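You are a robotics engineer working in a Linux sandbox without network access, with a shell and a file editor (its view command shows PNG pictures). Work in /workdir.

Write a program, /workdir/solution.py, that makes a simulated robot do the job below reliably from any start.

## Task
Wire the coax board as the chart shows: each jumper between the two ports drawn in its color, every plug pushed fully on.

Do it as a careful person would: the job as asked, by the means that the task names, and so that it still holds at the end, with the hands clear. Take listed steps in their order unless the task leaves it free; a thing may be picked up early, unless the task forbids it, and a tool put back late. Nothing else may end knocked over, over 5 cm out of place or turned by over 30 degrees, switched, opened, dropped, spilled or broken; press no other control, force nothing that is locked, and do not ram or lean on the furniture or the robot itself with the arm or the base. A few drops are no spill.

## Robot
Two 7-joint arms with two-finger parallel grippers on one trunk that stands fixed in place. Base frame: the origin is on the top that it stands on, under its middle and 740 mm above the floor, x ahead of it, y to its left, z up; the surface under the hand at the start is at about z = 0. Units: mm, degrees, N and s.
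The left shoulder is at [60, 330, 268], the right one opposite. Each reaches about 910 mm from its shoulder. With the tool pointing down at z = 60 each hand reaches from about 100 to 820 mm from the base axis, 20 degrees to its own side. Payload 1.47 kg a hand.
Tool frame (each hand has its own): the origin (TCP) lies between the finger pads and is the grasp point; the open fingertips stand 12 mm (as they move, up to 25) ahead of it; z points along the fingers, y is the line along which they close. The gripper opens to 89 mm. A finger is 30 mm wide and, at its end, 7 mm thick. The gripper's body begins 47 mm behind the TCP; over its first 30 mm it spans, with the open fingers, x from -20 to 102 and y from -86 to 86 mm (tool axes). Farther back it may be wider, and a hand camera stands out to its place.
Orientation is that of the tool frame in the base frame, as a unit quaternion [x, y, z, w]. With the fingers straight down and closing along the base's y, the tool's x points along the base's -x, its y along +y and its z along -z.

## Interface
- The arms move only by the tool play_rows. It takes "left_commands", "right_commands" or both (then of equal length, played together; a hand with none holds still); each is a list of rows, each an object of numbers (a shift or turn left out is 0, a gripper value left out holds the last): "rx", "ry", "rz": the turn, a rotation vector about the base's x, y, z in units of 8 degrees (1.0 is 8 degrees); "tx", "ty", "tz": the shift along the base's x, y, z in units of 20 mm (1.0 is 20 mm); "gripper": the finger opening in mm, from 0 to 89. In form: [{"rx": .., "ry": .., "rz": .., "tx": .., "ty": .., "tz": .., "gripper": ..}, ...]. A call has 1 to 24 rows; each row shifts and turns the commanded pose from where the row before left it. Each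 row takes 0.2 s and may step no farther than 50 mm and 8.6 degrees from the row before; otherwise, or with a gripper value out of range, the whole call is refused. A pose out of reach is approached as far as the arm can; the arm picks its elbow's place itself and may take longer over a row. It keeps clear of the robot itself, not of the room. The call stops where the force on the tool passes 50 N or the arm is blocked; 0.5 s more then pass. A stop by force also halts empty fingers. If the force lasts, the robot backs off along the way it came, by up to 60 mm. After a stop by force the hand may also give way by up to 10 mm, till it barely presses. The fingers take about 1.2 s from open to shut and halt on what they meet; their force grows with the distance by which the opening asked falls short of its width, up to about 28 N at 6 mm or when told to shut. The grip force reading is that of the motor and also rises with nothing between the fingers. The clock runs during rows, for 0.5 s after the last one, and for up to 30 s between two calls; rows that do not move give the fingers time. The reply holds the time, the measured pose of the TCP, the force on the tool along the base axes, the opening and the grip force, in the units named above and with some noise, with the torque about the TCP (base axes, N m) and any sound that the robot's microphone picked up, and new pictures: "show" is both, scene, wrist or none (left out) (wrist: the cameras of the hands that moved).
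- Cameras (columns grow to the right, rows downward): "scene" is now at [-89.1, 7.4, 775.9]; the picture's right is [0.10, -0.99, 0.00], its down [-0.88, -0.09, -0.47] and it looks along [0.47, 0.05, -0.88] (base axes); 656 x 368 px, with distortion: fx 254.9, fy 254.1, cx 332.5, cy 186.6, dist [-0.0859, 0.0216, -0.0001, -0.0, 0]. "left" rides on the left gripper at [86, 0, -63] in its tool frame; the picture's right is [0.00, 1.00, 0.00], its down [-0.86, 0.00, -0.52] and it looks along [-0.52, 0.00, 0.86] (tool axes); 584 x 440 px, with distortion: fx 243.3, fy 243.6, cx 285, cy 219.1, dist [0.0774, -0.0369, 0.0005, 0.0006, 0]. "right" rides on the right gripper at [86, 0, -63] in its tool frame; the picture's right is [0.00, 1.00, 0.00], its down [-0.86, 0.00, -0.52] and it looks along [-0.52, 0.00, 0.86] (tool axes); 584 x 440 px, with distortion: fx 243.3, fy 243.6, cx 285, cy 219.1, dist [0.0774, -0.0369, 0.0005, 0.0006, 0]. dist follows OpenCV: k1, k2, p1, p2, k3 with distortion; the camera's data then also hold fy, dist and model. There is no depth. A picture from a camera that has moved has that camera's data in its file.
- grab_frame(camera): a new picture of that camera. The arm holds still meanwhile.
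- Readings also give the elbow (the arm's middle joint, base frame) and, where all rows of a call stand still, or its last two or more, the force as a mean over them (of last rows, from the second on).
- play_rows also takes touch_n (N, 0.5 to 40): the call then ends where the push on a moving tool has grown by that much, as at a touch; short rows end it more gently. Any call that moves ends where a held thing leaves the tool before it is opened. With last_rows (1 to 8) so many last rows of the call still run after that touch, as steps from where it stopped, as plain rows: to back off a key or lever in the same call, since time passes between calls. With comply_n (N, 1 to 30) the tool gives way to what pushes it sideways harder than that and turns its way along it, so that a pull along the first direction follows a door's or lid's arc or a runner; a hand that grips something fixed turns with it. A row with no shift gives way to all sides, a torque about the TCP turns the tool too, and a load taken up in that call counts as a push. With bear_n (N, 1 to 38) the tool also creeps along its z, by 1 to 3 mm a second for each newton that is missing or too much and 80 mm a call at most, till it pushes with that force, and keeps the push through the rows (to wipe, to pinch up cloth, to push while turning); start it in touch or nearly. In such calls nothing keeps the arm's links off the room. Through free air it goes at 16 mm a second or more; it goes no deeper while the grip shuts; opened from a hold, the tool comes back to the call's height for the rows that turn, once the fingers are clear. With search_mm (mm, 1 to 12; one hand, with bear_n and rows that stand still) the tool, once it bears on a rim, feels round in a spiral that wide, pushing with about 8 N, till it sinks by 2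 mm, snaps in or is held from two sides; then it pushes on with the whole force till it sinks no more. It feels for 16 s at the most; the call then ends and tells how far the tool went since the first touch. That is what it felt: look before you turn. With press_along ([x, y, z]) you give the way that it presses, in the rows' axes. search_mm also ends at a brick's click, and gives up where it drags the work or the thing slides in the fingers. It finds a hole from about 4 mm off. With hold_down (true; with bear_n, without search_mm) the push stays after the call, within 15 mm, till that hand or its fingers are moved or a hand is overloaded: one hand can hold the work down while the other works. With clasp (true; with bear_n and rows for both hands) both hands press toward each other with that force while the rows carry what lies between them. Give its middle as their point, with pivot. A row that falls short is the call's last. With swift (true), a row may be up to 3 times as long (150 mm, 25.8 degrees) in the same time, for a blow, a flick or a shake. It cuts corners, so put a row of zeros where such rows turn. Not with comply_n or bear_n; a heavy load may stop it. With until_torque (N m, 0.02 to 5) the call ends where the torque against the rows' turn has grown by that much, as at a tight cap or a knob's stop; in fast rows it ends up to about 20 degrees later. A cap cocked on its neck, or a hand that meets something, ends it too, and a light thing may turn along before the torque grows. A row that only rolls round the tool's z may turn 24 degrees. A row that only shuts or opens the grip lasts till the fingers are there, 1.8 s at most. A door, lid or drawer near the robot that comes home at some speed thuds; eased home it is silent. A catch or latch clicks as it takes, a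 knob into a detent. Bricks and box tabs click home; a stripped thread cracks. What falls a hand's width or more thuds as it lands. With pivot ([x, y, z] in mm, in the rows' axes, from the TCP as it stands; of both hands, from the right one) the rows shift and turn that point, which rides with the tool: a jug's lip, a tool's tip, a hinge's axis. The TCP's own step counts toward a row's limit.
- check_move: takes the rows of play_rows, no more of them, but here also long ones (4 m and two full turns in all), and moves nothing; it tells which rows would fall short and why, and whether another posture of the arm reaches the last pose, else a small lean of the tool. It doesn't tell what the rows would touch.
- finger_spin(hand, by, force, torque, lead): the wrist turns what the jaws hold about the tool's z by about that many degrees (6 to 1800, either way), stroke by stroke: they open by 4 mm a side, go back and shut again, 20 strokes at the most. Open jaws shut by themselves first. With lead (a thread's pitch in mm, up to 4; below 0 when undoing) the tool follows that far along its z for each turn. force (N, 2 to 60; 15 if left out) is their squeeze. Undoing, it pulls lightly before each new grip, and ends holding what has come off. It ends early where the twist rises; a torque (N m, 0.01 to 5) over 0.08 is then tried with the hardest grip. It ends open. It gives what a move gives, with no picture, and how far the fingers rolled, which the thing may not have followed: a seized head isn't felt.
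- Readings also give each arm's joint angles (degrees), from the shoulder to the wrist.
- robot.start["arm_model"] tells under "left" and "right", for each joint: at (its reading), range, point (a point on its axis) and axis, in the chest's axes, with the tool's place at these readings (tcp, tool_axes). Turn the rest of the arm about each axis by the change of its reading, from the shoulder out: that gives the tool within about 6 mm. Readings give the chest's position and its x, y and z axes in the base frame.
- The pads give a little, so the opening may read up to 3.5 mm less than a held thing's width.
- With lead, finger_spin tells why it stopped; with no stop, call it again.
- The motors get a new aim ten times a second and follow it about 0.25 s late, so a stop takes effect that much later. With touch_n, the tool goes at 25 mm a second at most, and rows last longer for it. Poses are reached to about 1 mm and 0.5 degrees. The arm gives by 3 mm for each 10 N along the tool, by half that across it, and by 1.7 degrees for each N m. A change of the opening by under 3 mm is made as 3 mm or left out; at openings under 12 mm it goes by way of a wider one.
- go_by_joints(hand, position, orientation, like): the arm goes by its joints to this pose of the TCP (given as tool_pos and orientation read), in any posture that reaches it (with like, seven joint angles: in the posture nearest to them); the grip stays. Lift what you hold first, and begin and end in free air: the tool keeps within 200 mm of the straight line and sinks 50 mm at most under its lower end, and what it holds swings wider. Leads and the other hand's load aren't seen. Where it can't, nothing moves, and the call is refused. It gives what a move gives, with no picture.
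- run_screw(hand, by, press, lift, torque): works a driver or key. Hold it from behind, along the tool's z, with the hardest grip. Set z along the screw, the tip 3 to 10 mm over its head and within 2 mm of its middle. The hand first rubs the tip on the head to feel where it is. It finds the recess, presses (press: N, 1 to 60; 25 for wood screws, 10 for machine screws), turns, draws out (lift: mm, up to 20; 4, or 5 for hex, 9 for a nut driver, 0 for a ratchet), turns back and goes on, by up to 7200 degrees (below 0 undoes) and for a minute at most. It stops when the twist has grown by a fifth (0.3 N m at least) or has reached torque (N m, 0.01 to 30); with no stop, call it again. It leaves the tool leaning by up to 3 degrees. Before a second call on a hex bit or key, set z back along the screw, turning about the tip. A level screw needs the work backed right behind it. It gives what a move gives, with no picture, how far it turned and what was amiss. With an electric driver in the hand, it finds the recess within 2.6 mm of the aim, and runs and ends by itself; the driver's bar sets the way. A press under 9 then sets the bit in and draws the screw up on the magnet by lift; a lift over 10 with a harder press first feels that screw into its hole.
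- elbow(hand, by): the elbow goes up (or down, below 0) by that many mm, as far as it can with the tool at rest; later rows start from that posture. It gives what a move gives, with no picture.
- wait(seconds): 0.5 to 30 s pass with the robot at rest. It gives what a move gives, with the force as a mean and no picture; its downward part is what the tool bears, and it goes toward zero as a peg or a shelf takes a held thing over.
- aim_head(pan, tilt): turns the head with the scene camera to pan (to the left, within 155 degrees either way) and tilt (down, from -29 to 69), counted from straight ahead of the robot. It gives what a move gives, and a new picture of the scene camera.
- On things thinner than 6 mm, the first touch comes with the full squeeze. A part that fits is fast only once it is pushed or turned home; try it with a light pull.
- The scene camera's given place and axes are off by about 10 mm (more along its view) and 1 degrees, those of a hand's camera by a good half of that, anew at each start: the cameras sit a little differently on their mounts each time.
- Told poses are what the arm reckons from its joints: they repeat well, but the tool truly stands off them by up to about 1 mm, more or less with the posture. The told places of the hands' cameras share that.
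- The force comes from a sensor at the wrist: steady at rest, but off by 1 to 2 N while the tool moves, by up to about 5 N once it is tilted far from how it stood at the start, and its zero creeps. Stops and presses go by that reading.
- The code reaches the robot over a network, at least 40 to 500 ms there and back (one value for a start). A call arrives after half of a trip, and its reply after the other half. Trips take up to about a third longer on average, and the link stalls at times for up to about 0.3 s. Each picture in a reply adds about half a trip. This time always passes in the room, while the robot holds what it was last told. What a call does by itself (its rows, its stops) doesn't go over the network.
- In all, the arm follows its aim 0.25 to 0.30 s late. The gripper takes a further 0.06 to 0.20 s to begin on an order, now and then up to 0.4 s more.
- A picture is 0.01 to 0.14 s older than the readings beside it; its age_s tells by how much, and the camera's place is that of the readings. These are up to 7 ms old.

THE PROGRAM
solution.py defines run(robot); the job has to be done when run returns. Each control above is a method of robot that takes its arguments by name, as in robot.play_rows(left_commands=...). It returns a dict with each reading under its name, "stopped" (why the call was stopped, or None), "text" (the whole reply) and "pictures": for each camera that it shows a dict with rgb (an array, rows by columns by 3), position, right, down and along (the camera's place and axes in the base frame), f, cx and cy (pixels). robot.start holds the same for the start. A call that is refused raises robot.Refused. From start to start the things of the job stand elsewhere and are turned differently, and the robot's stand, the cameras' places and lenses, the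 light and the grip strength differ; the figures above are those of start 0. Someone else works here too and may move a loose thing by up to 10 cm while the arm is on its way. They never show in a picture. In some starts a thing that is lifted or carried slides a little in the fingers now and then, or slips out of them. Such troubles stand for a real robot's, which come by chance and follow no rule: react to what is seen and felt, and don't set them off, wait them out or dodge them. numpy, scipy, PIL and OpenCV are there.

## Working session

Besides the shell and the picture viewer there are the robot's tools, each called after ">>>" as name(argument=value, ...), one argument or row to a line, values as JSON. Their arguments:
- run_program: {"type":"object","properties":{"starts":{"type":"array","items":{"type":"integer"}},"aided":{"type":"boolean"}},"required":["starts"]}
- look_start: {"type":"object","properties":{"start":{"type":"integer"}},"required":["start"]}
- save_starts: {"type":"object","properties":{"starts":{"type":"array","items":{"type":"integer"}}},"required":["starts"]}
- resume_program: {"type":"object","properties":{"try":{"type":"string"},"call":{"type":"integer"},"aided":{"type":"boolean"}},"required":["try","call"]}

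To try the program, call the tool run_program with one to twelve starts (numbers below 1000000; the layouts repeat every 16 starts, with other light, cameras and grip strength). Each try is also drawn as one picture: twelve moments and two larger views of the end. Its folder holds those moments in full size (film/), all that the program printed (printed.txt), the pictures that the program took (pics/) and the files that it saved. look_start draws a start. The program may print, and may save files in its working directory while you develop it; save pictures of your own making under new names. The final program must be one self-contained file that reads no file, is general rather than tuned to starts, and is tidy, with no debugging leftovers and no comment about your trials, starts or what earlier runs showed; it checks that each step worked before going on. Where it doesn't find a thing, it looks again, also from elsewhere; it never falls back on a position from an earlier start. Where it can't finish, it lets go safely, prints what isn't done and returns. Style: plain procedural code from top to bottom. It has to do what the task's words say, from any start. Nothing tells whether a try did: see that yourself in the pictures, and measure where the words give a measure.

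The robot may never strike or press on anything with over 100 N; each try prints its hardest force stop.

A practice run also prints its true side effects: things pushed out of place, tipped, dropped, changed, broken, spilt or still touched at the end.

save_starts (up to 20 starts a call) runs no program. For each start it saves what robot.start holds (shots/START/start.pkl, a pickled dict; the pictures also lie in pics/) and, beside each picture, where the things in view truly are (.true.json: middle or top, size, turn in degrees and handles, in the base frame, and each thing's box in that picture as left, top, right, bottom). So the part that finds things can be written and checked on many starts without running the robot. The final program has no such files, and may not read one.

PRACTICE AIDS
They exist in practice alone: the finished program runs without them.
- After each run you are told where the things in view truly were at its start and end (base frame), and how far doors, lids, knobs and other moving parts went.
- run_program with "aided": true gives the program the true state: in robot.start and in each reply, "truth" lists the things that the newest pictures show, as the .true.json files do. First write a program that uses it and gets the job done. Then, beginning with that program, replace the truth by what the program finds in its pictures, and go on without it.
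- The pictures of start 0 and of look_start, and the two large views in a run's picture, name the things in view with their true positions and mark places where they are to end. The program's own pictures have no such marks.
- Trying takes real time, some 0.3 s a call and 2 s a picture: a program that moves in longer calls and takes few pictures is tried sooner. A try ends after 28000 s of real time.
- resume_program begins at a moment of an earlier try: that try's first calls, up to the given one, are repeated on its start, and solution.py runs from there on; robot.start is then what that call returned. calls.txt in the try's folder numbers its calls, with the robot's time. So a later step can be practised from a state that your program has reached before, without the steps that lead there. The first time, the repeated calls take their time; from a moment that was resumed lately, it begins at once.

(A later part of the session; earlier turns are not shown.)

```bash
cd /workdir; cat src/h_hand.py; cat src/g_pick.py
```

```text
# ---------------------------------------------------------------- from hand to hand

def free_spot():
    """A place over bare table between the arms, where a plug can hang with room for a hand."""
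    spots = on_board(grid(np.array([-100, -500, 45]), (10, 0, 0), (0, 10, 0), 25, 22).reshape(-1, 3))
    clear = room_gaps(spots, 0)
    left, right = (length(spots[:, :2] - bot.arms[hand].points[0, :2]) for hand in HANDS)
    best = np.argmax(.6 * clear.clip(0, 160) + room_gaps(spots + 135 * UP, 0).clip(0, 200) - (left - 540).clip(0) - (325 - right).clip(0) - .1 * left)
    spot = np.r_[spots[best, :2], 70 + (150 - clear[best]).clip(0) / 2]
    return spot + min(bot.attempt, 3) * bot.random.uniform((-15, -15, 0), (15, 15, 10))


def own_side(hand):
    """The bearing from the free spot on which a hand keeps out of the other's way."""
    return 80 if hand == 'left' else -80


def hang_offset(hand, angles):
    """Where the free plug hangs from the tool's origin, when a hand holds the other end."""
    axes, held = axes_of([0, 0, 0, *angles]), bot.held[hand]
    axis = axes @ held.axis
    outward = unit(axes[:, 0] * [1, 1, 0]) * np.sign(held.axis[0])
    return axes @ held.mouth + held.along * axis + (96 - 36 * abs(axis[2])) * outward - (356 - 71 * axis[2] - held.along) * UP


def holder_poses(hand, spot):
    """Costs and poses from which the free plug hangs at the spot, with the holding hand leaning to its own side."""
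    flipped = bot.held[hand].axis[0] > 0
    for tilt in (25, 8):
        for turn in (0, -25, 25, -50, 50):
            angles = own_side(hand) + turn + 180 * flipped, -tilt if flipped else tilt, 0
            yield .06 * abs(turn) + .1 * (25 - tilt), np.r_[spot - hang_offset(hand, angles), angles]


def carry_to_spot(hand, spot):
    """Lifts the jumper clear of everything and lets it hang over the spot."""
    now, options = pose_of(hand), []
    for cost, goal in holder_poses(hand, spot):
        for radius in (0, 260, 340):
            first, middle, last = round_base(hand, (now, goal), 470, radius)
            options.append((cost, [backed(now, 50), np.r_[first[:2], max(now[2], 200), now[3], now[4] / 2, 0],
                                   np.r_[first, now[3], 0, 0], np.r_[middle, now[3], 0, 0], np.r_[last, goal[3:]], goal]))
    travel(plan({hand: options}, hanging=(3, 5), free=(1, 2, 3), either_way=True)[1], 32)
    raise_elbow(hand)


def hang_views(hand, target, used):
    """Two pictures of a hanging plug, from the hand's own side and with the bare table behind it."""
    holder, options = OTHER[hand], []
    feet = np.array([arm.links[0][:, :3] for arm in bot.arms.values()]).reshape(-1, 3)
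    for turn in range(-60, 61, 15):
        for arc, tilt in ((30, 30), (-30, 30), (20, 30), (-20, 30), (25, 15), (-25, 15)):
            yaws = own_side(hand) + turn + arc * np.linspace(-1, 1, 5)
            sights = target - (toward(yaws[[0, -1]]) + .5 * UP)[:, None] * np.linspace(0, 2 * target[2], 12)[:, None]
            behind = np.minimum(room_gaps(sights, 0), ball_gaps(sights, 0, feet, np.array(70))).min(1)
            cost = (turn / 40) ** 2 - .1 * abs(arc) + 3 * (behind < 22).sum() + sum(6 * np.exp(-abs(yaws[2] - yaw) / 20) for yaw in used)
            options.append((cost, [view_pose(target, 240, yaw, tilt, tilt - 19) for yaw in (*yaws, own_side(hand))]))
    top = pose_of(holder)[:3]
    bot.loose = [(*(target + (top - target) * [k ** 3, k ** 3, k]), 18) for k in np.arange(0, .9, .08)]
    try:
        poses = options[reach(hand, options, 89)][1]
    finally:
        bot.loose = []
    bot.now = bot.robot.wait(seconds=2.5)
    if not holds(holder):
        raise Trouble('the jumper slipped from the hand')
    first = look(hand)
    tag('hang1')
    move(hand, *poses[1:5], speed=40)
    return [first, look(hand)], poses[2][3]


def hold_pose(plug, yaw):
    """The pose in which a hand holds an upright plug for pushing it on."""
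    lean = Rotation.align_vectors([plug.axis], [UP])[0].as_matrix()
    axes = lean @ axes_of([0, 0, 0, yaw, HOLD_TILT, 0])
    return pose_from(plug.mouth - axes @ HOLD_MOUTH, axes)


def near_hanging(hand, plug, cable):
    """Brings the open hand near a hanging plug, from a side on which the cable is not in its way."""
    yaws, balls, options = own_side(hand) + np.arange(-105, 106, 15), hand_balls(46)[8:], []
    for yaw in yaws:
        grasp, now = hold_pose(plug, yaw), pose_of(hand)
        gap = ball_gaps((cable - grasp[:3]) @ axes_of(grasp), 0, balls[:, :3], balls[:, 3]).min()
        halfway = view_pose(plug.middle, 230, now[3] + wrap(yaw - now[3]) / 2, 30, 6)
        beside_holder = max(0, 85 - abs(wrap(yaw - bearing(pose_of(OTHER[hand])[:3] - plug.middle))))
        options.append((((yaw - own_side(hand)) / 45) ** 2 + 8 * np.exp(-gap / 6) + .6 * beside_holder,
                        [halfway, shifted(grasp, 55 * toward(yaw) + 25 * UP), grasp, shifted(grasp, 40 * UP)]))
    index, corners = plan({hand: options}, 46, free=(0,))
    note('near', yaws[index[hand]], options[index[hand]][0])
    travel({hand: corners[hand][:3]}, 35, 46)
    return yaws[index[hand]]


def take_hanging(hand, colour):
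    """Takes the plug that hangs from the other hand."""
    holder = OTHER[hand]
    target, used = pose_of(holder)[:3] + hang_offset(holder, pose_of(holder)[3:]), []
    for count in range(6):
        views, yaw = hang_views(hand, target, used)
        tag('hang2')
        used.append(yaw)
        likes = [likeness(view, colour) for view in views]
        plugs = [plug for plug in plugs_in(views, colour, target, 150) if plug.axis[2] > 0]
        plugs.sort(key=lambda plug: plug.middle[2] < 25)
        note('hang', hand, target, pose_of(holder), [(p.middle, p.axis, round(p.match, 2), round(p.fit, 2)) for p in plugs])
        if not plugs:
            continue
        plug = plugs[0]
        if plug.mouth[2] < 18:
            move(holder, shifted(pose_of(holder), 30 * UP), speed=10)
            target = target + 30 * UP
            continue
        far, target = length(plug.middle - target) > 70, plug.middle
        if far:
            continue
        yaw = near_hanging(hand, plug, cable_above(views, likes, plug))
        view = look(hand)
        tag('hang3')
        again = fit_plug(views + [view], likes + [likeness(view, colour)], plug)
        note('hang3', again.middle - plug.middle, again.axis, again.match, again.fit)
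        if again.fit < (.71 - .03 * count) * plug.fit or length(again.middle - plug.middle) > 2:
            continue
        grasp = hold_pose(again, yaw)
        move(hand, shifted(grasp, 25 * toward(yaw)), grasp, speed=12)
        grip(hand, 0)
        note('took', bot.now[hand + '_width'], bot.now[hand + '_finger_force'])
        if holds(hand, 18):
            note_held(hand, again, True)
            return
        grip(hand, 46)
        move(hand, shifted(grasp, 55 * toward(yaw) + 25 * UP))
    raise Trouble('the hanging plug could not be taken')


def let_hang(hand, spot):
    """The other hand rises, this one sinks and lets go: its plug then hangs over the spot."""
    keeper, flipped = OTHER[hand], bot.held[hand].axis[0] > 0
    risen = shifted(pose_of(keeper), 50 * UP * (pose_of(keeper)[2] < 200))
    options = {hand: [], keeper: [(cost, [risen, np.r_[spot + 90 * toward(top[3]) + 170 * UP, top[3:]], top, top])
                                  for cost, top in holder_poses(keeper, spot)]}
    for turn, tilt in ((0, 30), (-30, 30), (30, 30), (0, 15), (-45, 15), (45, 15)):
        away = own_side(hand) + turn
        angles = away + 180 * flipped, -tilt if flipped else tilt, 0
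        end = np.r_[spot + 55 * toward(away) + 55 * UP, angles]
        options[hand].append((0, [pose_of(hand), np.r_[spot + 105 * toward(away) + 180 * UP, angles], end, shifted(end, 70 * toward(away))]))
    corners = plan(options, free=(0, 1))[1]
    travel({name: poses[:4] for name, poses in corners.items()}, 30)
    if not holds(keeper):
        raise Trouble('the plug slipped from the hand')
    grip(hand, 60)
    bot.held[hand] = None
    move(hand, corners[hand][4], speed=20)
    raise_elbow(keeper)


def level_hands(spot):
    """Both hands, each with its plug, come to one height over the spot."""
    options = {}
    for hand in HANDS:
        now = pose_of(hand)
        risen = shifted(now, 50 * UP * (now[2] < 200))
        clear = np.r_[now[:2], 275, now[3], now[4] / 2, 0] if length(now[:2] - spot[:2]) > 150 else risen
        options[hand] = [(.03 * abs(turn) + .05 * (HOLD_TILT - tilt),
                          [risen, clear, np.r_[spot[:2] + 85 * toward(own_side(hand) + turn)[:2], 275, own_side(hand) + turn, tilt, 0]])
                         for turn in (0, -25, 25, -50, 50) for tilt in (HOLD_TILT, 20)]
    travel(plan(options, free=(1, 2))[1], 30)
    for hand in HANDS:
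        raise_elbow(hand)


def lay_down(spot):
    """Lays the jumper that the hands hold on the table."""
    if all(bot.held.values()):
        let_hang('left', spot)
        park('left')
    for hand in HANDS:
        if bot.held[hand]:
            carry_to_spot(hand, spot)
            yaw = pose_of(hand)[3]
            lows = [np.r_[spot[:2] + 110 * toward(way)[:2], 48, yaw + turn, 0, 0] for way in range(0, 360, 30) for turn in (0, -45, 45)]
            travel(plan({hand: [(0, [shifted(low, 120 * UP), low]) for low in lows]}, 28, free=(0,))[1], 20)
            withdraw(hand)


# ---------------------------------------------------------------- picking a jumper up

def may_lie_at(place):
    """Rules out the robot's own feet, the floor behind them, and the plugs on the board."""
    taken = [*on_board(PORTS[list(bot.plugged)]), *(arm.points[0] for arm in bot.arms.values())]
    return place[0] > -60 and length(np.array(taken)[:, :2] - place[:2]).min() > 45


def search_table(colour):
    """Looks over the table till a plug of the colour shows; yields its place."""
    spots = [('right', -40, -330), ('left', 0, 330), ('left', 0, 0), ('left', -130, 300), ('right', -120, -230),
             ('left', 140, 330), ('right', 120, -330), ('left', 0, 540), ('right', 0, -480)]
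    if bot.side.get(colour) == 'left':
        spots.insert(0, spots.pop(1))
    doubtful = []
    for hand, x, y in spots:
        park(OTHER[hand])
        try:
            view = look_at(hand, on_board([x, y, 0]), (420, 360), range(0, 360, 30), (-15, 0))
        except Trouble:
            continue
        tag('survey ' + colour)
        seen = {name: [plug for plug in lying_plugs(view, name) if may_lie_at(plug.middle)] for name in TINTS}
        for name, plugs in seen.items():
            if plugs and plugs[0].match > .68:
                bot.side[name] = 'left' if in_board(plugs[0].middle)[1] > 0 else 'right'
        doubtful += [plug for plug in seen[colour] if plug.match <= .68]
        yield from (plug.middle for plug in seen[colour] if plug.match > .68)
    yield from (plug.middle for plug in plainest(doubtful)[:4])


def look_twice(hand, target):
    """Two close pictures of a place, taken a step apart."""
    options = []
    for distance, tilt in ((200, -10), (200, 10), (230, 30), (230, -35), (290, -10)):
        for yaw in range(0, 360, 30):
            pose, step = view_pose(target, distance, yaw, tilt), 40 * toward(yaw + 90)
            options.append((.03 * abs(tilt + 10) + .04 * (distance - 200), [shifted(pose, step), shifted(pose, -step)]))
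    second = options[reach(hand, options, 89)][1][1]
    first = look(hand)
    tag('close')
    move(hand, second, speed=40)
    return [first, look(hand)]


def table_grasp(plug, along, yaw, tilt):
    """The pose in which the finger ends straddle a lying plug so far from its mouth, just clear of what it lies on."""
    sine, cosine = np.sin(np.radians(tilt)), np.cos(np.radians(tilt))
    depth = 25 * cosine + 15.5 * abs(sine) - 6
    line = depth * np.array([sine, 0, cosine]) + np.arange(-45, 45)[:, None] * [cosine, 0, -sine]
    between = line[(np.abs(line[:, 0]) < 15.5) & (line[:, 2] < 25)].mean(0)
    return pose_with(between, plug.middle + (along - 19) * plug.axis * [1, 1, 0], (yaw, tilt, 0))


def finger_room(view, plug, along):
    """How much of the jumpers lies under the fingers at best, and the sideways shift of the hand for that."""
    aside, across = unit(np.cross(plug.axis, UP)), np.arange(-28, 29)
    area = grid(plug.middle + (along - 35) * plug.axis - 28 * aside - 2 * UP, 2 * plug.axis, aside, 17, len(across))
    filled = np.max([np.nan_to_num(sample(view, likeness(view, name), area)) for name in TINTS], 0).mean(0)
    play_mm = int(13.5 - np.interp(along, *PROFILE))
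    under, shift = min((filled[np.abs(np.abs(across - shift) - 15.5) < 4].mean() + .01 * abs(shift), shift)
                       for shift in range(-play_mm, play_mm + 1))
    return under, shift * aside


def note_held(hand, plug, ready, along=18):
    """Remembers how a plug sits in a hand, and whether it can be pushed on like that."""
    pose = pose_of(hand)
    flat = axes_of(pose) * [1, 0, 1]
    bot.held[hand] = SimpleNamespace(mouth=(plug.mouth - pose[:3]) @ flat, axis=unit(plug.axis @ flat), along=along, ready=ready, port=None)


def holds(hand, along=None):
    """Whether the fingers stand as far apart as a jumper is thick at the place where they took it."""
    thickness = 2 * np.interp(along or bot.held[hand].along, *PROFILE)
    return abs(bot.now[hand + '_width'] - thickness + .3) < 3


def pick_at(hand, colour, place):
    """Takes a lying plug of the colour near a place, if need be by its cable. Tells whether that worked."""
    for _ in range(5):
        views = look_twice(hand, place)
        tag('close ' + colour)
        plugs = [plug for plug in plugs_in(views, colour, place, 190)
                 if plug.match > .55 and abs(plug.axis[2]) < .7 and may_lie_at(plug.middle)]
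        note('close', colour, [(p.middle, p.axis, round(p.match, 2), round(p.fit, 2)) for p in plugs])
        if not plugs:
            return False
        options, choices = [], []
        for plug, along in product(plugs, (18, 60)):
            misses = sum(length(plug.mouth + along * plug.axis - missed) < 10 for missed in bot.missed)
            cost = 50 * finger_room(views[1], plug, along)[0] + .02 * length(plug.middle - place) + 16 * misses + 28 * (along > 18)
            for yaw in (bearing(plug.axis), bearing(-plug.axis)):
                for tilt in (0, 20, -20, 35, -35, 48, -48):
                    grasp = table_grasp(plug, along, yaw, tilt)
                    options.append((cost + .08 * abs(tilt), [backed(grasp, 75), grasp, backed(grasp, 50)]))
                    choices.append((plug, along, yaw, tilt))
        plug, along, yaw, tilt = choices[reach(hand, options, 24)]
        view = look(hand)
        tag('pregrasp')
        again = fit_plug([view], [likeness(view, colour)], plug, holds=((UP, 0, 3), (UP, 30, 3)))
        note('pregrasp', along, yaw, tilt, again.middle - plug.middle, again.match, again.fit, finger_room(view, again, along))
        place = plug.middle
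        bot.missed.append(plug.mouth + along * plug.axis)
        if again.match < .4 or length(again.middle - place) > 5:
            continue
        grasp = shifted(table_grasp(again, along, yaw, tilt), finger_room(view, again, along)[1])
        move(hand, backed(grasp, 20))
        play({hand: rows_through(hand, [backed(grasp, back) for back in (15, 10, 6, 3, 0)])}, touch_n=10)
        short = pose_of(hand)[2] - grasp[2]
        if bot.now['stopped']:
            move(hand, backed(pose_of(hand), 1))
        if short < 3.5:
            grip(hand, 0)
            note('picked', short, bot.now[hand + '_width'], bot.now[hand + '_finger_force'])
            if holds(hand, along):
                note_held(hand, again, False, along)
                return True
            grip(hand, 26)
        move(hand, backed(grasp, 75))
    return False


def pick_up(colour):
    """Gets one plug of a lying jumper into a hand."""
    for place in search_table(colour):
        for hand in sorted(HANDS, key=lambda hand: length(place - bot.arms[hand].points[0])):
            try:
                park(OTHER[hand])
                if pick_at(hand, colour, place):
                    return
                break
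            except Trouble:
                note('pick', hand, _tb.format_exc()[-60:])
                withdraw(hand)
    raise Trouble('the jumper was not found or could not be taken')
```

```bash
cd /workdir; cat src/i_push.py src/z_run.py
```

```text
# ---------------------------------------------------------------- pushing the plugs on

def port_pose(hand, port, yaw, mouth_z, lean=0):
    """The pose in which a hand has its plug upright over a port, with the mouth at that height."""
    held = bot.held[hand]
    mouth, axis = (held.mouth, held.axis) if held else (HOLD_MOUTH, HOLD_AXIS)
    tilt = np.degrees(np.arctan2(-axis[0], -axis[2]))
    return pose_with(mouth, on_board([*PORTS[port, :2], mouth_z], bot.boards[hand]), (yaw, tilt - lean, 0))


def descents(hand, ports):
    """The ways down to these ports: each a port, the hand's turn from its own side, and three poses."""
    for port, turn in product(ports, range(-135, 136, 15)):
        yaw = own_side(hand) + turn
        over = port_pose(hand, port, yaw, 68)
        yield port, turn, [np.r_[over[:2] + 20 * toward(yaw)[:2], 275, over[3:]], over, port_pose(hand, port, yaw, SEATED_Z)]


def best_order():
    """The order of the jumpers that leaves the hands most room beside those that are wired before."""
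    costs = {}
    for colour, ports in bot.wiring.items():
        options = {hand: [(.02 * abs(turn), ways_to(hand, poses[0])[2] + poses[1:]) for _, turn, poses in descents(hand, ports)]
                   for hand in HANDS}
        ways = open_ways(options, 26, either_way=True)
        others = [name for name in bot.wiring if name != colour]
        for before in (names for count in range(len(bot.wiring)) for names in combinations(others, count)):
            bot.plugged = {port: True for name in before for port in bot.wiring[name]}
            ends = [SimpleNamespace(q=w.q[:, -1:], paths=w.paths[:, -1:], cost=w.cost + snagging(w.paths[:, -3:], 26)
                                    + crowding(body_gaps(hand, w.q[:, -1], 26, True)[:, None], 99)) for hand, w in ways.items()]
            with suppress(Trouble):
                costs[colour, frozenset(before)] = pair_up(*ends, 26)[0]
        bot.plugged = {}
    return min(permutations(bot.wiring),
               key=lambda order: sum(costs.get((colour, frozenset(order[:k])), 200) for k, colour in enumerate(order)))


def carry_to_ports(ports):
    """Both hands bring their plugs just over the two ports. Returns each hand's port."""
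    choices = {hand: list(descents(hand, ports)) for hand in HANDS}
    options = {hand: [(.02 * abs(turn), [np.r_[(pose_of(hand) + poses[0])[:3] / 2, own_side(hand) + turn / 2, 25, 0], *poses])
                      for _, turn, poses in choices[hand]] for hand in HANDS}
    index, corners = plan(options, 26, free=(0, 1))
    note('ports', corners['left'][-1], corners['right'][-1])
    travel({hand: poses[:3] for hand, poses in corners.items()}, 32)
    travel({hand: poses[2:4] for hand, poses in corners.items()}, 20)
    return {hand: choices[hand][index[hand]][0] for hand in HANDS}


def mouth_of(hand, pose):
    return pose[:3] + axes_of(pose) @ bot.held[hand].mouth


def push_home(hand, upright, unloaded):
    """Pushes a plug that has found its port till it snaps and then sits firmly. Tells whether it snapped.

    Under the load the arm gives sideways and leans, which would jam the plug: each step takes that out.
    """
    aim, mouth, snapped = pose_of(hand), bot.held[hand].mouth, heard('snap')
    for _ in range(25):
        force, now = bot.now[hand + '_contact_force'] - unloaded, pose_of(hand)
        if force[2] > (24 if snapped else 36) or mouth_of(hand, now)[2] < SEATED_Z - 5:
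            break
        last, aim = aim, pose_with(mouth, mouth_of(hand, aim) + np.r_[.25 * force[:2], -3], aim[3:] + .7 * wrap(upright - now[3:]))
        play({hand: rows_through(hand, [aim], last) + [{}] * 2})
        trace.append(f"{mouth_of(hand, pose_of(hand))[2]:.1f}:{length((bot.now[hand + '_contact_force'] - unloaded)[:2]):.0f}/{(bot.now[hand + '_contact_force'] - unloaded)[2]:.0f}" + '*' * heard('snap'))
        snapped |= heard('snap')
        if bot.now['stopped']:
            return snapped
    now = pose_of(hand)
    now[3] = aim[3] + wrap(now[3] - aim[3])
    play({hand: rows_through(hand, np.linspace(aim, now, 5)[1:], aim)})
    return snapped


def push_on(hand, port):
    """Feels the held plug onto its port and pushes it home. One that will not go on is to be taken afresh."""
    yaw, held = pose_of(hand)[3], bot.held[hand]
    for search, lean in ((5, 1), (9, 3)):
        if not holds(hand):
            raise Trouble('the plug slipped from the hand')
        above = port_pose(hand, port, yaw, 54, lean)
        move(hand, np.r_[pose_of(hand)[:2], above[2], pose_of(hand)[3:]], above, speed=8)
        held.port, unloaded = port, np.array(bot.now[hand + '_contact_force'])
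        play({hand: [{}] * 3}, bear_n=10, search_mm=search, press_along=[0, 0, -1])
        note('push', hand, search, mouth_of(hand, pose_of(hand)), pose_of(hand)[3:], bot.now[hand + '_width'], bot.now.get('heard'), bot.now[hand + '_contact_force'])
        if heard('snap') or SEATED_Z < mouth_of(hand, pose_of(hand))[2] < 48.5:
            if push_home(hand, above[3:] + [0, lean - 1, 0], unloaded):
                note('home', hand, PORT_NAMES[port], ' '.join(trace), mouth_of(hand, pose_of(hand)), bot.now[hand + '_contact_force']); trace.clear()
                bot.plugged[port] = True
                return
            note('JAM', hand, PORT_NAMES[port], ' '.join(trace)); trace.clear()
            break
    held.ready = False
    raise Trouble('the plug does not go on ' + PORT_NAMES[port])


def take_standing(port):
    """Takes a plug that stands on a port back into a free hand. Where none gets there, the other hand is freed."""
    choices = list(product(range(-135, 136, 15), (HOLD_TILT, 25, 12)))
    snapped = bot.plugged.pop(port)
    for hand in sorted((hand for hand in HANDS if not bot.held[hand]), key=lambda hand: length(on_board(PORTS[port]) - bot.arms[hand].points[0])):
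        plug, options = SimpleNamespace(mouth=on_board([*PORTS[port, :2], SEATED_Z + 1], bot.boards[hand]), axis=UP), []
        for turn, tilt in choices:
            grasp = pose_with(HOLD_MOUTH + 18 * HOLD_AXIS, plug.mouth + 18 * UP, (own_side(hand) + turn, tilt, 0))
            options.append((.05 * abs(turn) + .3 * (HOLD_TILT - tilt),
                            [shifted(backed(grasp, 40), 130 * UP), backed(grasp, 40), grasp, shifted(grasp, 120 * UP)]))
        with suppress(Trouble):
            choice = reach(hand, options, 28)
            move(hand, *options[choice][1][1:3], speed=12)
            grip(hand, 0)
            if holds(hand, 18):
                note_held(hand, plug, snapped and choices[choice][1] == HOLD_TILT)
                bot.held[hand].port = port
            return free_hands()
        free_hands()
    bot.plugged[port] = False
    for hand in HANDS:
        if bot.held[hand]:
            pull_off(hand)
            withdraw(hand)
    raise Trouble('the plug on ' + PORT_NAMES[port] + ' could not be taken')


def pull_off(hand):
    """Draws a held plug up off its port, if it is on one."""
    held = bot.held[hand]
    if held.port is not None:
        move(hand, shifted(pose_of(hand), 30 * UP), speed=4)
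        if not holds(hand):
            raise Trouble('the plug does not come off ' + PORT_NAMES[held.port])
        bot.plugged.pop(held.port, None)
        held.port = None


def is_wired(colour):
    return all(bot.plugged.get(port) for port in bot.wiring[colour])


def free_hands():
    """Takes the hands that have nothing in them out of the way."""
    empty = [hand for hand in HANDS if bot.held[hand] is None or not holds(hand)]
    for hand in empty:
        withdraw(hand)
    for hand in empty:
        park(hand)


def regroup(colour, spot):
    """After a mishap: takes a half-wired jumper off the board again, and brings the hands that hold it in order."""
    free_hands()
    for port in bot.wiring[colour]:
        if port in bot.plugged and not any(held and held.port == port for held in bot.held.values()):
            take_standing(port)
    for hand in HANDS:
        if bot.held[hand]:
            pull_off(hand)
    if all(bot.held.values()):
        try:
            level_hands(spot)
        except Trouble:
            withdraw(min(HANDS, key=lambda hand: pose_of(hand)[2]))
            free_hands()


def wire(colour, spot):
    """Takes a jumper to its ports, going on from what the hands hold."""
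    if not any(bot.held.values()):
        pick_up(colour)
    for hand in HANDS:
        if bot.held[hand] is None:
            carry_to_spot(OTHER[hand], spot)
            take_hanging(hand, colour)
    for hand in HANDS:
        if not bot.held[hand].ready:
            let_hang(hand, spot)
            take_hanging(hand, colour)
    level_hands(spot)
    if length(np.subtract(bot.now['left_contact_force'], bot.now['right_contact_force'])) > 10:
        bot.held['left'].ready = bot.held['right'].ready = False
        raise Trouble('the cable is caught and has tugged at the plugs')
    for hand, port in carry_to_ports(bot.wiring[colour]).items():
        push_on(hand, port)
    bot.held = dict.fromkeys(HANDS)
    free_hands()


def port_vote(view, like, port):
    """1 where a picture shows a plug of the right colour on a port, -1 where it shows the port bare, else 0."""
    top = on_board(PORTS[port], bot.boards['left'])
    if port_pixel(view, top, 2) is not None:
        return -1
    boot = np.concatenate([grid(top + [-3, -3, rise], (3, 0, 0), (0, 3, 0), 3, 3) for rise in (8, 16)])
    return int(np.nan_to_num(sample(view, like, boot)).mean() > .55)


def check_plugs():
    """Looks at the board from as many sides as it takes, and forgets the plugs that are not on their ports."""
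    free_hands()
    votes = dict.fromkeys(bot.plugged, 0)
    for middle, aside in product((90, -90, 0, 180, 45, -45), (90, -100)):
        if all(abs(vote) >= 2 for port, vote in votes.items() if PORTS[port, 1] * aside > 0):
            continue
        with suppress(Trouble):
            view = look_at('left', on_board([0, aside, 50]), (240, 270), range(middle - 40, middle + 41, 20), (-20, -5))
            tag('check')
            for colour, ports in bot.wiring.items():
                like = likeness(view, colour)
                for port in set(ports) & set(votes):
                    votes[port] += port_vote(view, like, port)
    note('votes', votes)
    bot.plugged, bot.popped = {port: home for port, home in bot.plugged.items() if votes[port] >= 0}, False


# ---------------------------------------------------------------- the job

def survey():
    """Finds the board, reads the chart, measures the ports with each hand's camera, and settles the order."""
    find_board()
    bot.wiring, picture = find_chart()
    for hand in ('right', 'left'):
        calibrate(hand)
        note('cal', bot.board, bot.fix[hand][:3], np.degrees(bot.fix[hand][3:]))
        park(hand)
    bot.chart = match_chart(view_of(picture, bot.fix['right']))[1]
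    bot.wiring = {colour: bot.wiring[colour] for colour in best_order()}
    note('order', list(bot.wiring))


def attempt(name, step, tries):
    """Runs a step till it gets through, so many times at most. Tells whether it did."""
    for bot.attempt in range(tries):
        try:
            step()
            return True
        except (Trouble, bot.robot.Refused) as trouble:
            note('TROUBLE', name, trouble, [f.name for f in _tb.extract_tb(trouble.__traceback__)][1:])
            print(name + ':', trouble)
    return False


def wire_jumper(colour):
    """Wires one jumper. Where that fails a few times, it is laid down, to be taken afresh."""
    def go_on():
        if is_wired(colour):
            return free_hands()
        spot = free_spot()
        regroup(colour, spot)
        wire(colour, spot)

    def give_up():
        if not is_wired(colour):
            spot = free_spot()
            regroup(colour, spot)
            lay_down(spot)
        free_hands()

    for _ in range(2):
        if attempt(colour + ' jumper', go_on, 4):
            return
        if not attempt('laying the ' + colour + ' jumper down', give_up, 3):
            bot.held = dict.fromkeys(HANDS)


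def run(robot):
    bot.robot, bot.now, bot.head = robot, robot.start, robot.start['pictures']['scene']['position']
    bot.arms = {hand: build_arm(robot.start, hand) for hand in HANDS}
    bot.fix, bot.white = {hand: np.zeros(6) for hand in HANDS}, {hand: np.zeros(2) for hand in HANDS}
    bot.board, bot.boards, bot.chart, bot.wiring = None, {}, None, {}
    bot.held, bot.plugged, bot.popped = dict.fromkeys(HANDS), {}, False
    bot.loose, bot.side, bot.missed, bot.random = [], {}, [], np.random.default_rng(0)
    if not attempt('looking round', survey, 3):
        print('Not done: no jumper is wired.')
        return
    failures = dict.fromkeys(bot.wiring, 0)
    for _ in range(12):
        due = [colour for colour in bot.wiring if not is_wired(colour) and failures[colour] < 2]
        if not due:
            break
        colour = min(due, key=failures.get)
        wire_jumper(colour)
        failures[colour] += not is_wired(colour)
        if bot.popped or len(due) == 1:
            attempt('checking the plugs', check_plugs, 2)
    attempt('clearing the hands', free_hands, 3)
    missing = [colour for colour in bot.wiring if not is_wired(colour)]
    print('Not done: ' + ', '.join(missing) if missing else 'All jumpers are wired as the chart shows.')
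```

```bash
cd /workdir; cat src/b_motion.py; cat dev/e1.py; cat dev/tail.py; cat dev/notes.sh
```

```text
# ---------------------------------------------------------------- the arms and what they may hit

def build_arm(start, hand):
    """The joints of an arm, and balls that cover its links."""
    model = start['arm_model'][hand]
    chest, origin = np.array(start['chest axes']).T, np.array(start['chest position'])
    w = unit(np.array(model['axis']) @ chest.T)
    p = np.array(model['point']) @ chest.T + origin
    cross = np.array([np.cross(np.eye(3), axis) for axis in w])
    upper, fore = unit(p[2] - p[1]), w[4] * np.sign(w[4] @ (p[3] - p[4]))
    aside = w * np.sign(w[0, 2])
    links = [
        [(*p[0, :2], z, r) for z, r in ((0, 66), (55, 57), (105, 57), (155, 57), (210, 58), (265, 60))],
        [(*(p[1] + upper * d + aside[1] * s), r) for d, s, r in ((0, 78, 63), (70, 78, 63), (135, 55, 63), (190, 0, 58))],
        [(*(p[2] - upper * 25), 56), (*p[3], 58)],
        [(*(p[3] - aside[3] * 70), 56), (*(p[4] + fore * 280 - aside[3] * 45), 60), (*(p[4] + fore * 215), 55)],
        [(*(p[4] + fore * d + aside[5] * s), r) for d, s, r in ((150, 0, 54), (80, -25, 58), (0, -55, 52))],
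        [(*(p[4] + aside[5] * 10), 52)]]
    limits = np.radians(model['range'])
    limits[5, 0] = 0  # the wrist is never to be bent the other way
    return SimpleNamespace(
        at=np.radians(model['at']), limits=limits, points=p, axes=w, cross=cross,
        cross2=cross @ cross, links=[np.array(balls) for balls in links], tcp=chest @ model['tcp'] + origin,
        frame=Rotation.from_matrix(chest @ np.array(model['tool_axes']).T).as_matrix())


def hand_balls(width):
    """Balls over the hand in its tool frame; the first eight are its fingers."""
    tip, y = 25.5 - 13.5 * (width / 89) ** 2, width / 2
    half = [(-11, y + 4, tip - 5, 5), (11, y + 4, tip - 5, 5), (-8, y + 7, tip - 21, 9), (8, y + 7, tip - 21, 9),
            (0, y + 13, -22, 17), (0, y + 22, -45, 18), (5, 16, -68, 31), (3, 16, -100, 35), (92, 10, -81, 21)]
    middle = [(0, 0, -135, 43), (0, 0, -175, 43), (0, 0, -212, 45), (0, 0, -250, 49), (-40, 0, -100, 28),
              (62, 0, -106, 14)]
    return np.array([(x, s * y, z, r) for x, y, z, r in half for s in (-1, 1)] + middle, float)


def forward(arm, q):
    """For many postures at once: the tool's place and axes, the joints' points and axes, the links' frames."""
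    frame, shift = np.broadcast_to(np.eye(3), (len(q), 3, 3)), np.zeros((len(q), 3))
    points, axes, links = [], [], []
    for j, angle in enumerate((q - arm.at).T[..., None, None]):
        points.append(frame @ arm.points[j] + shift)
        axes.append(frame @ arm.axes[j])
        frame = frame @ (np.eye(3) + np.sin(angle) * arm.cross[j] + (1 - np.cos(angle)) * arm.cross2[j])
        shift = points[j] - frame @ arm.points[j]
        links.append((frame, shift))
    return frame @ arm.tcp + shift, frame @ arm.frame, np.stack(points, 1), np.stack(axes, 1), links


def body_balls(hand, q, width):
    """Centres and radii of the balls of a hand and then of its arm, for many postures."""
    arm, own = bot.arms[hand], hand_balls(width)
    tcp, frame, _, _, links = forward(arm, q)
    parts = [(own, (frame, tcp)), *zip(arm.links, links)]
    centres = [balls[:, :3] @ axes.transpose(0, 2, 1) + shift[:, None] for balls, (axes, shift) in parts]
    return np.concatenate(centres, 1), np.concatenate([balls[:, 3] for balls, _ in parts])


def axes_of(poses):
    poses = np.asarray(poses, float)
    turns = Rotation.from_euler('ZYX', poses[..., 3:].reshape(-1, 3), degrees=True).as_matrix()
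    return turns.reshape(*poses.shape[:-1], 3, 3) * [1, -1, -1]


def pose_from(place, axes):
    return np.r_[place, Rotation.from_matrix(axes * [1, -1, -1]).as_euler('ZYX', degrees=True)]


def pose_of(hand):
    return pose_from(bot.now[hand + '_tool_pos'], Rotation.from_quat(bot.now[hand + '_orientation']).as_matrix())


def joints_of(hand):
    return np.radians(bot.now[hand + '_joint angles'])


def pose_with(point, place, angles):
    """The pose with these angles that puts a point of the tool frame at a place."""
    return np.r_[place - axes_of([0, 0, 0, *angles]) @ point, angles]


def shifted(pose, by):
    return np.r_[pose[:3] + by, pose[3:]]


def backed(pose, by):
    return shifted(pose, -by * axes_of(pose)[:, 2])


def follow(hand, paths):
    """The postures that the arm takes along each path, and how far it misses the path."""
    arm = bot.arms[hand]
    q, postures, miss = np.tile(joints_of(hand), (len(paths), 1)), [], np.zeros(len(paths))
    for poses, wanted in zip(paths.swapaxes(0, 1), axes_of(paths).swapaxes(0, 1)):
        for _ in range(3):
            tcp, frame, points, axes, _ = forward(arm, q)
            turn = np.cross(frame, wanted, axis=1).sum(2) / 2
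            error = np.c_[(poses[:, :3] - tcp) / 300, turn]
            jacobian = np.concatenate([np.cross(axes, tcp[:, None] - points) / 300, axes], 2)
            normal = jacobian.transpose(0, 2, 1) @ jacobian + 2e-3 * np.eye(6)
            q = q + np.clip((jacobian @ np.linalg.solve(normal, error[..., None]))[..., 0], -.4, .4)
        miss = np.maximum(miss, 300 * length(error))
        postures.append(q)
    return np.stack(postures, 1), miss


def room():
    """What stands on the table: boxes as (middle, axes, half sizes), and balls."""
    head = np.array(bot.head)
    balls = [(0, 0, 25, 55), (0, 0, 80, 52), (52, 0, 92, 33), (-45, 0, 92, 38), (*head, 90)]
    balls += [(*(head * [k, k, 1] * [1, 1, k] + [15, 0, 0]), 42) for k in np.arange(.17, .95, .07)]
    boxes = []
    if bot.board is not None:
        axes = about_z(bot.board[2])
        boxes += [(on_board([0, 0, 0]), axes, (125, 200, 14)), (on_board([600, 0, 0]), axes, (200, 2000, 2000))]
        boxes += [(on_board([(x0 + x1) / 2, (y0 + y1) / 2, 0]), axes, ((x1 - x0) / 2, (y1 - y0) / 2, DEVICE_TOP))
                  for x0, x1, y0, y1, _ in DEVICES]
        balls += [(*top[:2], 43, 7) for top in on_board(PORTS)]
        balls += [(*top[:2], z, 9) for top in on_board(PORTS[list(bot.plugged)]) for z in (55, 68, 82)]
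    if bot.chart is not None:
        foot, axes = chart_frame(bot.chart)
        boxes.append((foot + axes @ [0, 150, -70], axes, (215, 162, 75)))
    elif bot.board is not None:
        boxes.append((on_board([400, 0, 0]), about_z(bot.board[2]), (240, 500, 275)))
    else:
        boxes.append((np.array([750, 150, 0]), np.eye(3), (600, 700, 275)))
    return boxes, np.array(balls + bot.loose, float)


def ball_gaps(centres, radii, others, other_radii):
    """For each ball, the gap to the nearest of the others."""
    a, b = centres.astype(np.float32), others.astype(np.float32)
    square = (a * a).sum(-1)[..., None] + (b * b).sum(-1)[..., None, :] - 2 * a @ b.swapaxes(-1, -2)
    return (np.sqrt(square.clip(0)) - other_radii.astype(np.float32)).min(-1) - radii


def room_gaps(centres, radii):
    boxes, balls = room()
    gaps = ball_gaps(centres, radii, balls[:, :3], balls[:, 3])
    for middle, axes, half in boxes:
        beyond = np.abs((centres - middle) @ axes) - half
        gaps = np.minimum(gaps, length(beyond.clip(0)) + beyond.max(-1).clip(None, 0) - radii)
    return gaps


def body_gaps(hand, q, width, alone=False):
    """The free room round each ball of a hand and its arm, for many postures; alone leaves the other arm out."""
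    centres, radii = body_balls(hand, q, width)
    count, other = len(hand_balls(width)), OTHER[hand]
    gaps = room_gaps(centres, radii)
    gaps[:, 8:] = np.minimum(gaps[:, 8:], centres[:, 8:, 2] - radii[8:])
    if not alone:
        others = body_balls(other, joints_of(other)[None], bot.now[other + '_width'])
        gaps = np.minimum(gaps, ball_gaps(centres, radii, *others) - 6)
    trunk, far = slice(count, count + 10), np.r_[:count, -3:0]
    gaps[:, far] = np.minimum(gaps[:, far], ball_gaps(centres[:, far], radii[far], centres[:, trunk], radii[trunk]))
    gaps[:, count:count + 6] = 99
    return gaps


def crowding(gaps, at_start):
    """The cost of the gaps along each way; it is endless where something would be hit."""
    cost = np.exp(-gaps.min(1).clip(0) / 12).sum(1) + .3 * np.exp(-gaps.clip(0) / 25).sum(2).mean(1)
    return np.where((gaps < np.minimum(at_start - 4, 0)).any((1, 2)), np.inf, cost)


def snagging(paths, width):
    """The cost of going through the arches of the wired jumpers, most of all sideways or with the camera, which hooks."""
    wired = [on_board(PORTS[ports]) for ports in bot.wiring.values() if set(ports) <= set(bot.plugged)]
    if not wired:
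        return 0
    arches, balls = np.array([a + k * (b - a) + 35 * UP for a, b in wired for k in (.15, .5, .85)]), hand_balls(width)[:18]
    centres = paths[..., None, :3] + balls[:, :3] @ axes_of(paths).swapaxes(-1, -2)
    depth = (-ball_gaps(centres, balls[:, 3], arches, np.array(85))).clip(0, 50)
    sweeping = (depth[:, 1:] * length(np.diff(centres[..., :2], axis=1))).max(2).sum(1)
    return sweeping / 400 + .03 * depth.max((1, 2)) + .15 * depth[..., -2:].max((1, 2))


def spread(corners, counts):
    """Poses along the straight stretches between corners, so many on each."""
    stretches = [corners[..., k, None, :] + np.linspace(0, 1, n + 1)[1:, None] * np.diff(corners, axis=-2)[..., k, None, :]
                 for k, n in enumerate(counts)]
    return np.concatenate(stretches, -2)


def steps_in(corners, mm, degrees):
    """How many steps of at most that size each stretch needs."""
    change = np.diff(corners, axis=-2)
    return np.maximum(length(change[..., :3]) / mm, length(change[..., 3:]) / degrees)


def candidates(hand, options, free, scale, either_way):
    """A hand's options with their free poses varied by so much, and if allowed with the wrist wound either way."""
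    index = bot.random.integers(len(options), size=200) if scale else np.arange(len(options))
    costs, poses = (np.array(part, float)[index] for part in zip(*options))
    poses[:, list(free)] += scale * bot.random.uniform((-70, -70, -10, -35, -15, -8), (70, 70, 40, 35, 15, 8), (len(index), len(free), 6))
    now = pose_of(hand)
    poses = np.concatenate([np.tile(now, (len(poses), 1, 1)), poses], 1)
    poses[..., 3] = np.unwrap(poses[..., 3], period=360)
    first = (np.abs(poses[..., 3] - now[3]) > 15).argmax(1) * either_way
    turn = poses[np.arange(len(poses)), first, 3] - now[3]
    other_way = poses.copy()
    other_way[..., 3] -= 360 * np.sign(turn)[:, None] * (np.arange(poses.shape[1]) >= first[:, None])
    poses, source = np.concatenate([poses, other_way[first > 0]]), np.r_[:len(poses), np.flatnonzero(first > 0)]
    costs = costs[source] + 4 * min(bot.attempt, 3) * bot.random.random(len(source))
    return cheapest(SimpleNamespace(index=index[source], corners=poses, cost=np.where(ends_in_range(hand, poses), costs, np.inf)))


def cheapest(ways, count=None):
    """The ways that can be gone, the cheapest first."""
    order = np.argsort(ways.cost)[:np.isfinite(ways.cost).sum()][:count]
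    if not len(order):
        raise Trouble('there is no clear way for the arm')
    return SimpleNamespace(**{name: values[order] for name, values in vars(ways).items()})


def ends_in_range(hand, corners):
    """Leaves out ways that would plainly wind the last joint past its stop."""
    arm = bot.arms[hand]
    offset = spread(corners, [4] * (corners.shape[1] - 1))[..., :2] - arm.points[0, :2]
    swing = np.degrees(np.unwrap(np.arctan2(offset[..., 1], offset[..., 0])))[:, 3::4]
    swing -= bearing(corners[0, 0, :2] - arm.points[0, :2])
    sense = np.sign(arm.axes[6] @ arm.frame[:, 2])
    last = bot.now[hand + '_joint angles'][6] + sense * (swing - (corners[:, 1:, 3] - corners[:, :1, 3]))
    return (np.abs(last) < 235).all(1)


def weigh(hand, ways, counts, width, hanging, alone):
    """Keeps the ways that one arm can follow without hitting anything, the easiest and roomiest first."""
    limits, begin = bot.arms[hand].limits, joints_of(hand)
    ways.paths = spread(ways.corners, counts)
    ways.q, miss = follow(hand, ways.paths)
    spare = np.degrees(np.minimum(ways.q - limits[:, 0], limits[:, 1] - ways.q))
    needed = np.minimum(12, np.degrees(np.minimum(begin - limits[:, 0], limits[:, 1] - begin)) - 3)
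    ways.cost += np.where((miss > 4) | (spare < needed).any((1, 2)), np.inf, 0)
    ways.cost += 3 * np.exp(-spare.min(1).clip(0) / 15).sum(1) + .06 * np.abs(np.diff(ways.q, axis=1)).sum((1, 2))
    ways.cost += .15 * (ways.q[:, -1, [2, 4]] ** 2).sum(1) + 4 * (np.abs(ways.q[..., 2]).max(1) / 1.5) ** 4
    ways = cheapest(ways, 150)
    gaps = body_gaps(hand, ways.q.reshape(-1, 7), width, alone).reshape(*ways.q.shape[:2], -1)
    ways.cost += crowding(gaps, body_gaps(hand, begin[None], width, alone)) + snagging(ways.paths, width)
    if hanging:
        ends = np.r_[0, counts.cumsum()]
        cable = ways.paths[:, ends[hanging[0]]:ends[hanging[1]], None, :3] - np.outer([90, 160, 230, 300], UP)
        other, radii = body_balls(OTHER[hand], joints_of(OTHER[hand])[None], 89)
        free = np.minimum(room_gaps(cable, 0), ball_gaps(cable, 0, other[0], radii))
        ways.cost += 6 * np.exp(-free.min((1, 2)).clip(0) / 40)
    return cheapest(ways, 60)


def pair_up(left, right, width):
    """The cost and the numbers of the best two ways on which hands that are joined by a jumper
    neither meet, nor stretch it, nor lead it round a camera."""
    def gaps(q_left, q_right):
        return ball_gaps(*body_balls('left', q_left.reshape(-1, 7), width), *body_balls('right', q_right.reshape(-1, 7), width)) - 6

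    across = right.paths[:, :, :3] - left.paths[:, None, :, :3]
    apart = length(across)
    facing = np.maximum((across[..., :2] * toward(left.paths[:, None, :, 3])[..., :2]).sum(-1),
                        -(across[..., :2] * toward(right.paths[..., 3])[..., :2]).sum(-1))
    tether = np.maximum(TETHER, 10 + np.maximum(apart[..., -1], length(pose_of('left')[:3] - pose_of('right')[:3])))
    cost = left.cost[:, None] + right.cost
    if all(held is None or held.ready for held in bot.held.values()):
        cost += .15 * (facing.max(2) - 30).clip(0)
    cost[(apart.max(2) > tether) | (apart.min(2) < 40)] = np.inf
    pairs = cheapest(SimpleNamespace(cost=cost.ravel(), index=np.argwhere(cost == cost)), 1200).index
    for i, j in (pairs[k:k + 60].T for k in range(0, len(pairs), 60)):
        between = gaps(left.q[i], right.q[j]).reshape(len(i), apart.shape[2], -1)
        total = cost[i, j] + 2 * crowding(between, gaps(joints_of('left'), joints_of('right')))
        if np.isfinite(total.min()):
            return total.min(), {'left': i[total.argmin()], 'right': j[total.argmin()]}
    raise Trouble('the hands are in each other\'s way')


def open_ways(options, width, hanging=None, free=(), scale=0, either_way=False):
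    """For each hand, the ways that its own arm can go, all in step."""
    ways = {hand: candidates(hand, options[hand], free, scale, either_way) for hand in options}
    counts = np.ceil(np.max([steps_in(w.corners, 45, 15).max(0) for w in ways.values()], 0) + .01).astype(int)
    return {hand: weigh(hand, ways[hand], counts, width or bot.now[hand + '_width'], hanging, len(ways) > 1) for hand in ways}


def plan(options, width=None, hanging=None, free=(), either_way=False):
    """Picks for one hand, or for both, the best of its options, each a cost and a list of poses.

    Where none works, the poses with the free numbers are varied. hanging is the stretch of poses in which
    a cable dangles. Returns, by hand, the option's number, and its poses from the present one on.
    """
    for scale in (0, .5, 1, 1, 1.5, 2, 2) if free else (0,):
        try:
            ways = open_ways(options, width, hanging, free, scale, either_way)
            best = pair_up(ways['left'], ways['right'], width or 15)[1] if len(ways) > 1 else dict.fromkeys(ways, 0)
            return {hand: ways[hand].index[k] for hand, k in best.items()}, {hand: ways[hand].corners[k] for hand, k in best.items()}
        except Trouble as trouble:
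            reason = str(trouble)
    raise Trouble(reason)


def play(rows, **settings):
    bot.now = bot.robot.play_rows(**{hand + '_commands': r for hand, r in rows.items()}, **settings)
    bot.popped |= heard('pop')
    return bot.now


def heard(sound):
    return sound in str(bot.now.get('heard'))


def rows_through(hand, poses, start=None):
    poses = np.vstack([pose_of(hand) if start is None else start, poses])
    axes = axes_of(poses)
    turns = Rotation.from_matrix(axes[1:] @ axes[:-1].transpose(0, 2, 1)).as_rotvec(degrees=True)
    values = np.c_[np.diff(poses[:, :3], axis=0) / 20, turns / 8]
    return [dict(zip(('tx', 'ty', 'tz', 'rx', 'ry', 'rz'), row)) for row in values.tolist()]


def travel(corners, speed=45, width=None, **settings):
    """Leads the hands along their poses, in eased stages, and checks that they get there."""
    effort = np.r_[0, np.max([steps_in(c, speed, 7.5) for c in corners.values()], 0).cumsum()]
    effort += np.arange(len(effort)) * 1e-6
    stages = np.linspace(0, effort[-1], int(effort[-1] / 15) + 2)
    for begin, end in zip(stages, stages[1:]):
        count = int((end - begin) * np.pi / 2) + 1 + (end - begin < 14)
        marks = begin + (end - begin) * (1 - np.cos(np.linspace(0, np.pi, count + 1)[1:])) / 2
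        rows, goals = {}, {}
        for hand, c in corners.items():
            poses = np.column_stack([np.interp(np.r_[begin, marks], effort, column) for column in c.T])
            behind = pose_of(hand) - poses[0]
            behind[3:] = wrap(behind[3:])
            poses += np.linspace(1, 0, len(poses))[:, None] * behind
            rows[hand], goals[hand] = rows_through(hand, poses[1:]), poses[-1]
            if width and begin == 0:
                rows[hand][0]['gripper'] = width
        if play(rows, **settings)['stopped']:
            raise Trouble('the arm was stopped: ' + str(bot.now['stopped']))
        for hand, goal in goals.items():
            off = pose_of(hand) - goal
            if length(off[:3]) > 12 or length(wrap(off[3:])) > 5:
                raise Trouble('the ' + hand + ' hand fell short')


def move(hand, *poses, speed=25, width=None):
    """A short straight move whose way is known to be clear."""
    corners = np.vstack([pose_of(hand), *poses])
    corners[:, 3] = np.unwrap(corners[:, 3], period=360)
    travel({hand: corners}, speed, width)


def round_base(hand, places, height, radius):
    """Three places at one height that lead from over one place round the arm's base to over another."""
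    base = bot.arms[hand].points[0] * [1, 1, 0]
    first, last = (place[:3] * [1, 1, 0] - base for place in places)
    return [base + unit(way) * np.clip(length(way), radius, 800 - .75 * height) + height * UP for way in (first, (first + last) / 2, last)]


def ways_to(hand, pose):
    """Four corners each of a direct way to a pose and of two that rise and swing out first."""
    now = pose_of(hand)
    ways = [[now, now, now, pose]]
    for height, radius in ((max(now[2], pose[2]) + 40, 0), (max(now[2], pose[2], 400), 330)):
        first, middle, last = round_base(hand, (now, pose), height, radius)
        ways.append([np.r_[first, now[3], now[4] * (radius == 0), 0], np.r_[middle, now[3], 0, 0],
                     np.r_[last, pose[3], pose[4] * (radius == 0), 0], pose])
    return ways


def raise_elbow(hand):
    """Takes out the sideways swing that the elbow gathers on its ways, if the hand is in free air."""
    arm, now, q = bot.arms[hand], pose_of(hand), joints_of(hand)
    if abs(q[2]) < .3 or now[2] < 200:
        return

    def errors(joints):
        tcp, frame = forward(arm, joints[None])[:2]
        return np.r_[(tcp[0] - now[:3]) / 300, (frame[0] - axes_of(now)).ravel(), joints[2] / 10]

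    guess = np.r_[wrap(np.degrees(q[0] + q[2])) * np.pi / 180, q[1] * np.cos(q[2]), 0, q[3], 0, q[5:]]
    low, high = arm.limits[:, 0] + .15, arm.limits[:, 1] - .15
    upright = least_squares(errors, guess.clip(low + .01, high - .01), bounds=(low, high), max_nfev=30).x
    gaps = body_gaps(hand, np.linspace(q, upright, 12), bot.now[hand + '_width'])
    if (gaps >= np.minimum(gaps[0] - 4, 6)).all():
        try:
            bot.now = bot.robot.go_by_joints(hand=hand, position=list(bot.now[hand + '_tool_pos']), like=np.degrees(upright).tolist(),
                                             orientation=list(bot.now[hand + '_orientation']))
            note('elbow', hand, np.degrees(q).round(), np.degrees(upright - joints_of(hand)).round())
        except bot.robot.Refused:
            bot.now = bot.robot.elbow(hand=hand, by=200)


def reach(hand, options, width=None):
    """Takes a hand to the first pose of the best option, whose number it returns; the other poses are only checked."""
    raise_elbow(hand)
    ways = [(cost, way + poses[1:]) for cost, poses in options for way in ways_to(hand, poses[0])]
    index, corners = plan({hand: ways}, width, free=(0, 1, 2), either_way=True)
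    travel({hand: corners[hand][:5]}, width=width)
    return index[hand] // 3


def grip(hand, width):
    return play({hand: [{'gripper': width}]})[hand + '_width']


import pickle,glob
starts=[124,140,156,172,188,204,220,236,252,268,284,300]
var=[(-60,20),(-60,-10),(-20,60),(-20,20),(-20,-10),(10,20),(-110,60),(-110,110),(-110,20),(-60,110),(-60,60),(-140,80)]
keys={round(float(pickle.load(open(f'/workdir/shots/{s}/start.pkl','rb'))['pictures']['left']['position'][0]*1000+pickle.load(open(f'/workdir/shots/{s}/start.pkl','rb'))['pictures']['scene']['f']),1):v for s,v in zip(starts,var)}
assert len(keys)==12,keys
src=''.join(open(f).read() for f in sorted(glob.glob('/workdir/src/[a-z]_*.py')))
src=src.replace("options.append((((yaw - own_side(hand)) / 45) ** 2 + 8 * np.exp(-gap / 6) + .6 * beside_holder,","options.append((abs(yaw - bot.want[hand]),")
src=src.replace("        grip(hand, 0)\n        note('took'","        look(hand); tag('hang4'); LOG['pics'][-1]['plug'] = again\n        grip(hand, 0)\n        note('took'")
src=src.replace("    failures = dict.fromkeys(bot.wiring, 0)\n",f"""    key = robot.start['pictures']['left']['position'][0] * 1000 + robot.start['pictures']['scene']['f']
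    table = {keys!r}
    bot.want = dict(zip(('right', 'left'), table[min(table, key=lambda k: abs(k - key))]))
    print(bot.want)
    attempt('white', lambda: (regroup('white', free_spot()), wire('white', free_spot())), 2)
    look_at('right', on_board([-110, 20, 100]), (230, 270), range(-120, 1, 20), (-10, 5)); tag('top')
    print([(t['centre'], t.get('size')) for t in LOG['pics'][-1]['truth'] or [] if 'white coax j' in t['name']])
    return
    failures = dict.fromkeys(bot.wiring, 0)
""")
open('/workdir/solution.py','w').write(src+open('/workdir/dev/tail.py').read())


# ---- development harness
import pickle as _pk, time as _tm, traceback as _tb
np.set_printoptions(precision=2, suppress=True, linewidth=200)
LOG = dict(pics=[], notes=[], truth={}, calls=0, replies=[])
trace = []
def note(*a):
    s = '[%d %.0fs] ' % (LOG['calls'], bot.now['time_s']) + ' '.join(str(x) for x in a)
    LOG['notes'].append(s); open('notes.txt', 'a').write(s + '\n')
def tag(s): LOG['pics'][-1]['tag'] = s
class _Spy:
    def __init__(self, robot): self._r = robot; self.start = robot.start; self.Refused = robot.Refused
    def __getattr__(self, name):
        f = getattr(self._r, name)
        def g(**k):
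            r = f(**k); LOG['calls'] += 1
            LOG['replies'].append((LOG['calls'], name, {a: b for a, b in k.items() if 'commands' not in a}, {a: b for a, b in r.items() if a != 'pictures'}))
            if r.get('stopped') or r.get('heard'): note(name, 'stopped:', r.get('stopped'), 'heard:', r.get('heard'))
            for c, p in (r.get('pictures') or {}).items():
                LOG['pics'].append(dict(p, cam=c, call=LOG['calls'], truth=r.get('truth'), tag='', now={a: b for a, b in bot.now.items() if a not in ('pictures', 'text', 'truth')},
                                        state={a: _pk.loads(_pk.dumps(getattr(bot, a, None))) for a in ('fix', 'board', 'boards', 'chart', 'plugged', 'wiring', 'white', 'held')}))
            for t in r.get('truth') or []: LOG['truth'][(t['name'], tuple(np.round(np.array(t['centre']) / 5)))] = t
            return r
        return g
_run = run
def run(robot):
    t = _tm.process_time()
    try: _run(_Spy(robot))
    except Exception: note(_tb.format_exc()); print('EXC', _tb.format_exc()[-300:])
    finally:
        LOG['start'] = {a: b for a, b in robot.start.items()}
        note('cpu', round(_tm.process_time() - t)); _pk.dump(LOG, open('log.pkl', 'wb'))
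grep -v -e elbow -e "play_rows stopped.*it sank" /workdir/runs/$1/notes.txt | sed 's/np.float[0-9]*//g;s/array//g;s/  */ /g;s/\(\.[0-9]\)[0-9][0-9][0-9]*/\1/g' | cut -c1-${2:-190}
```

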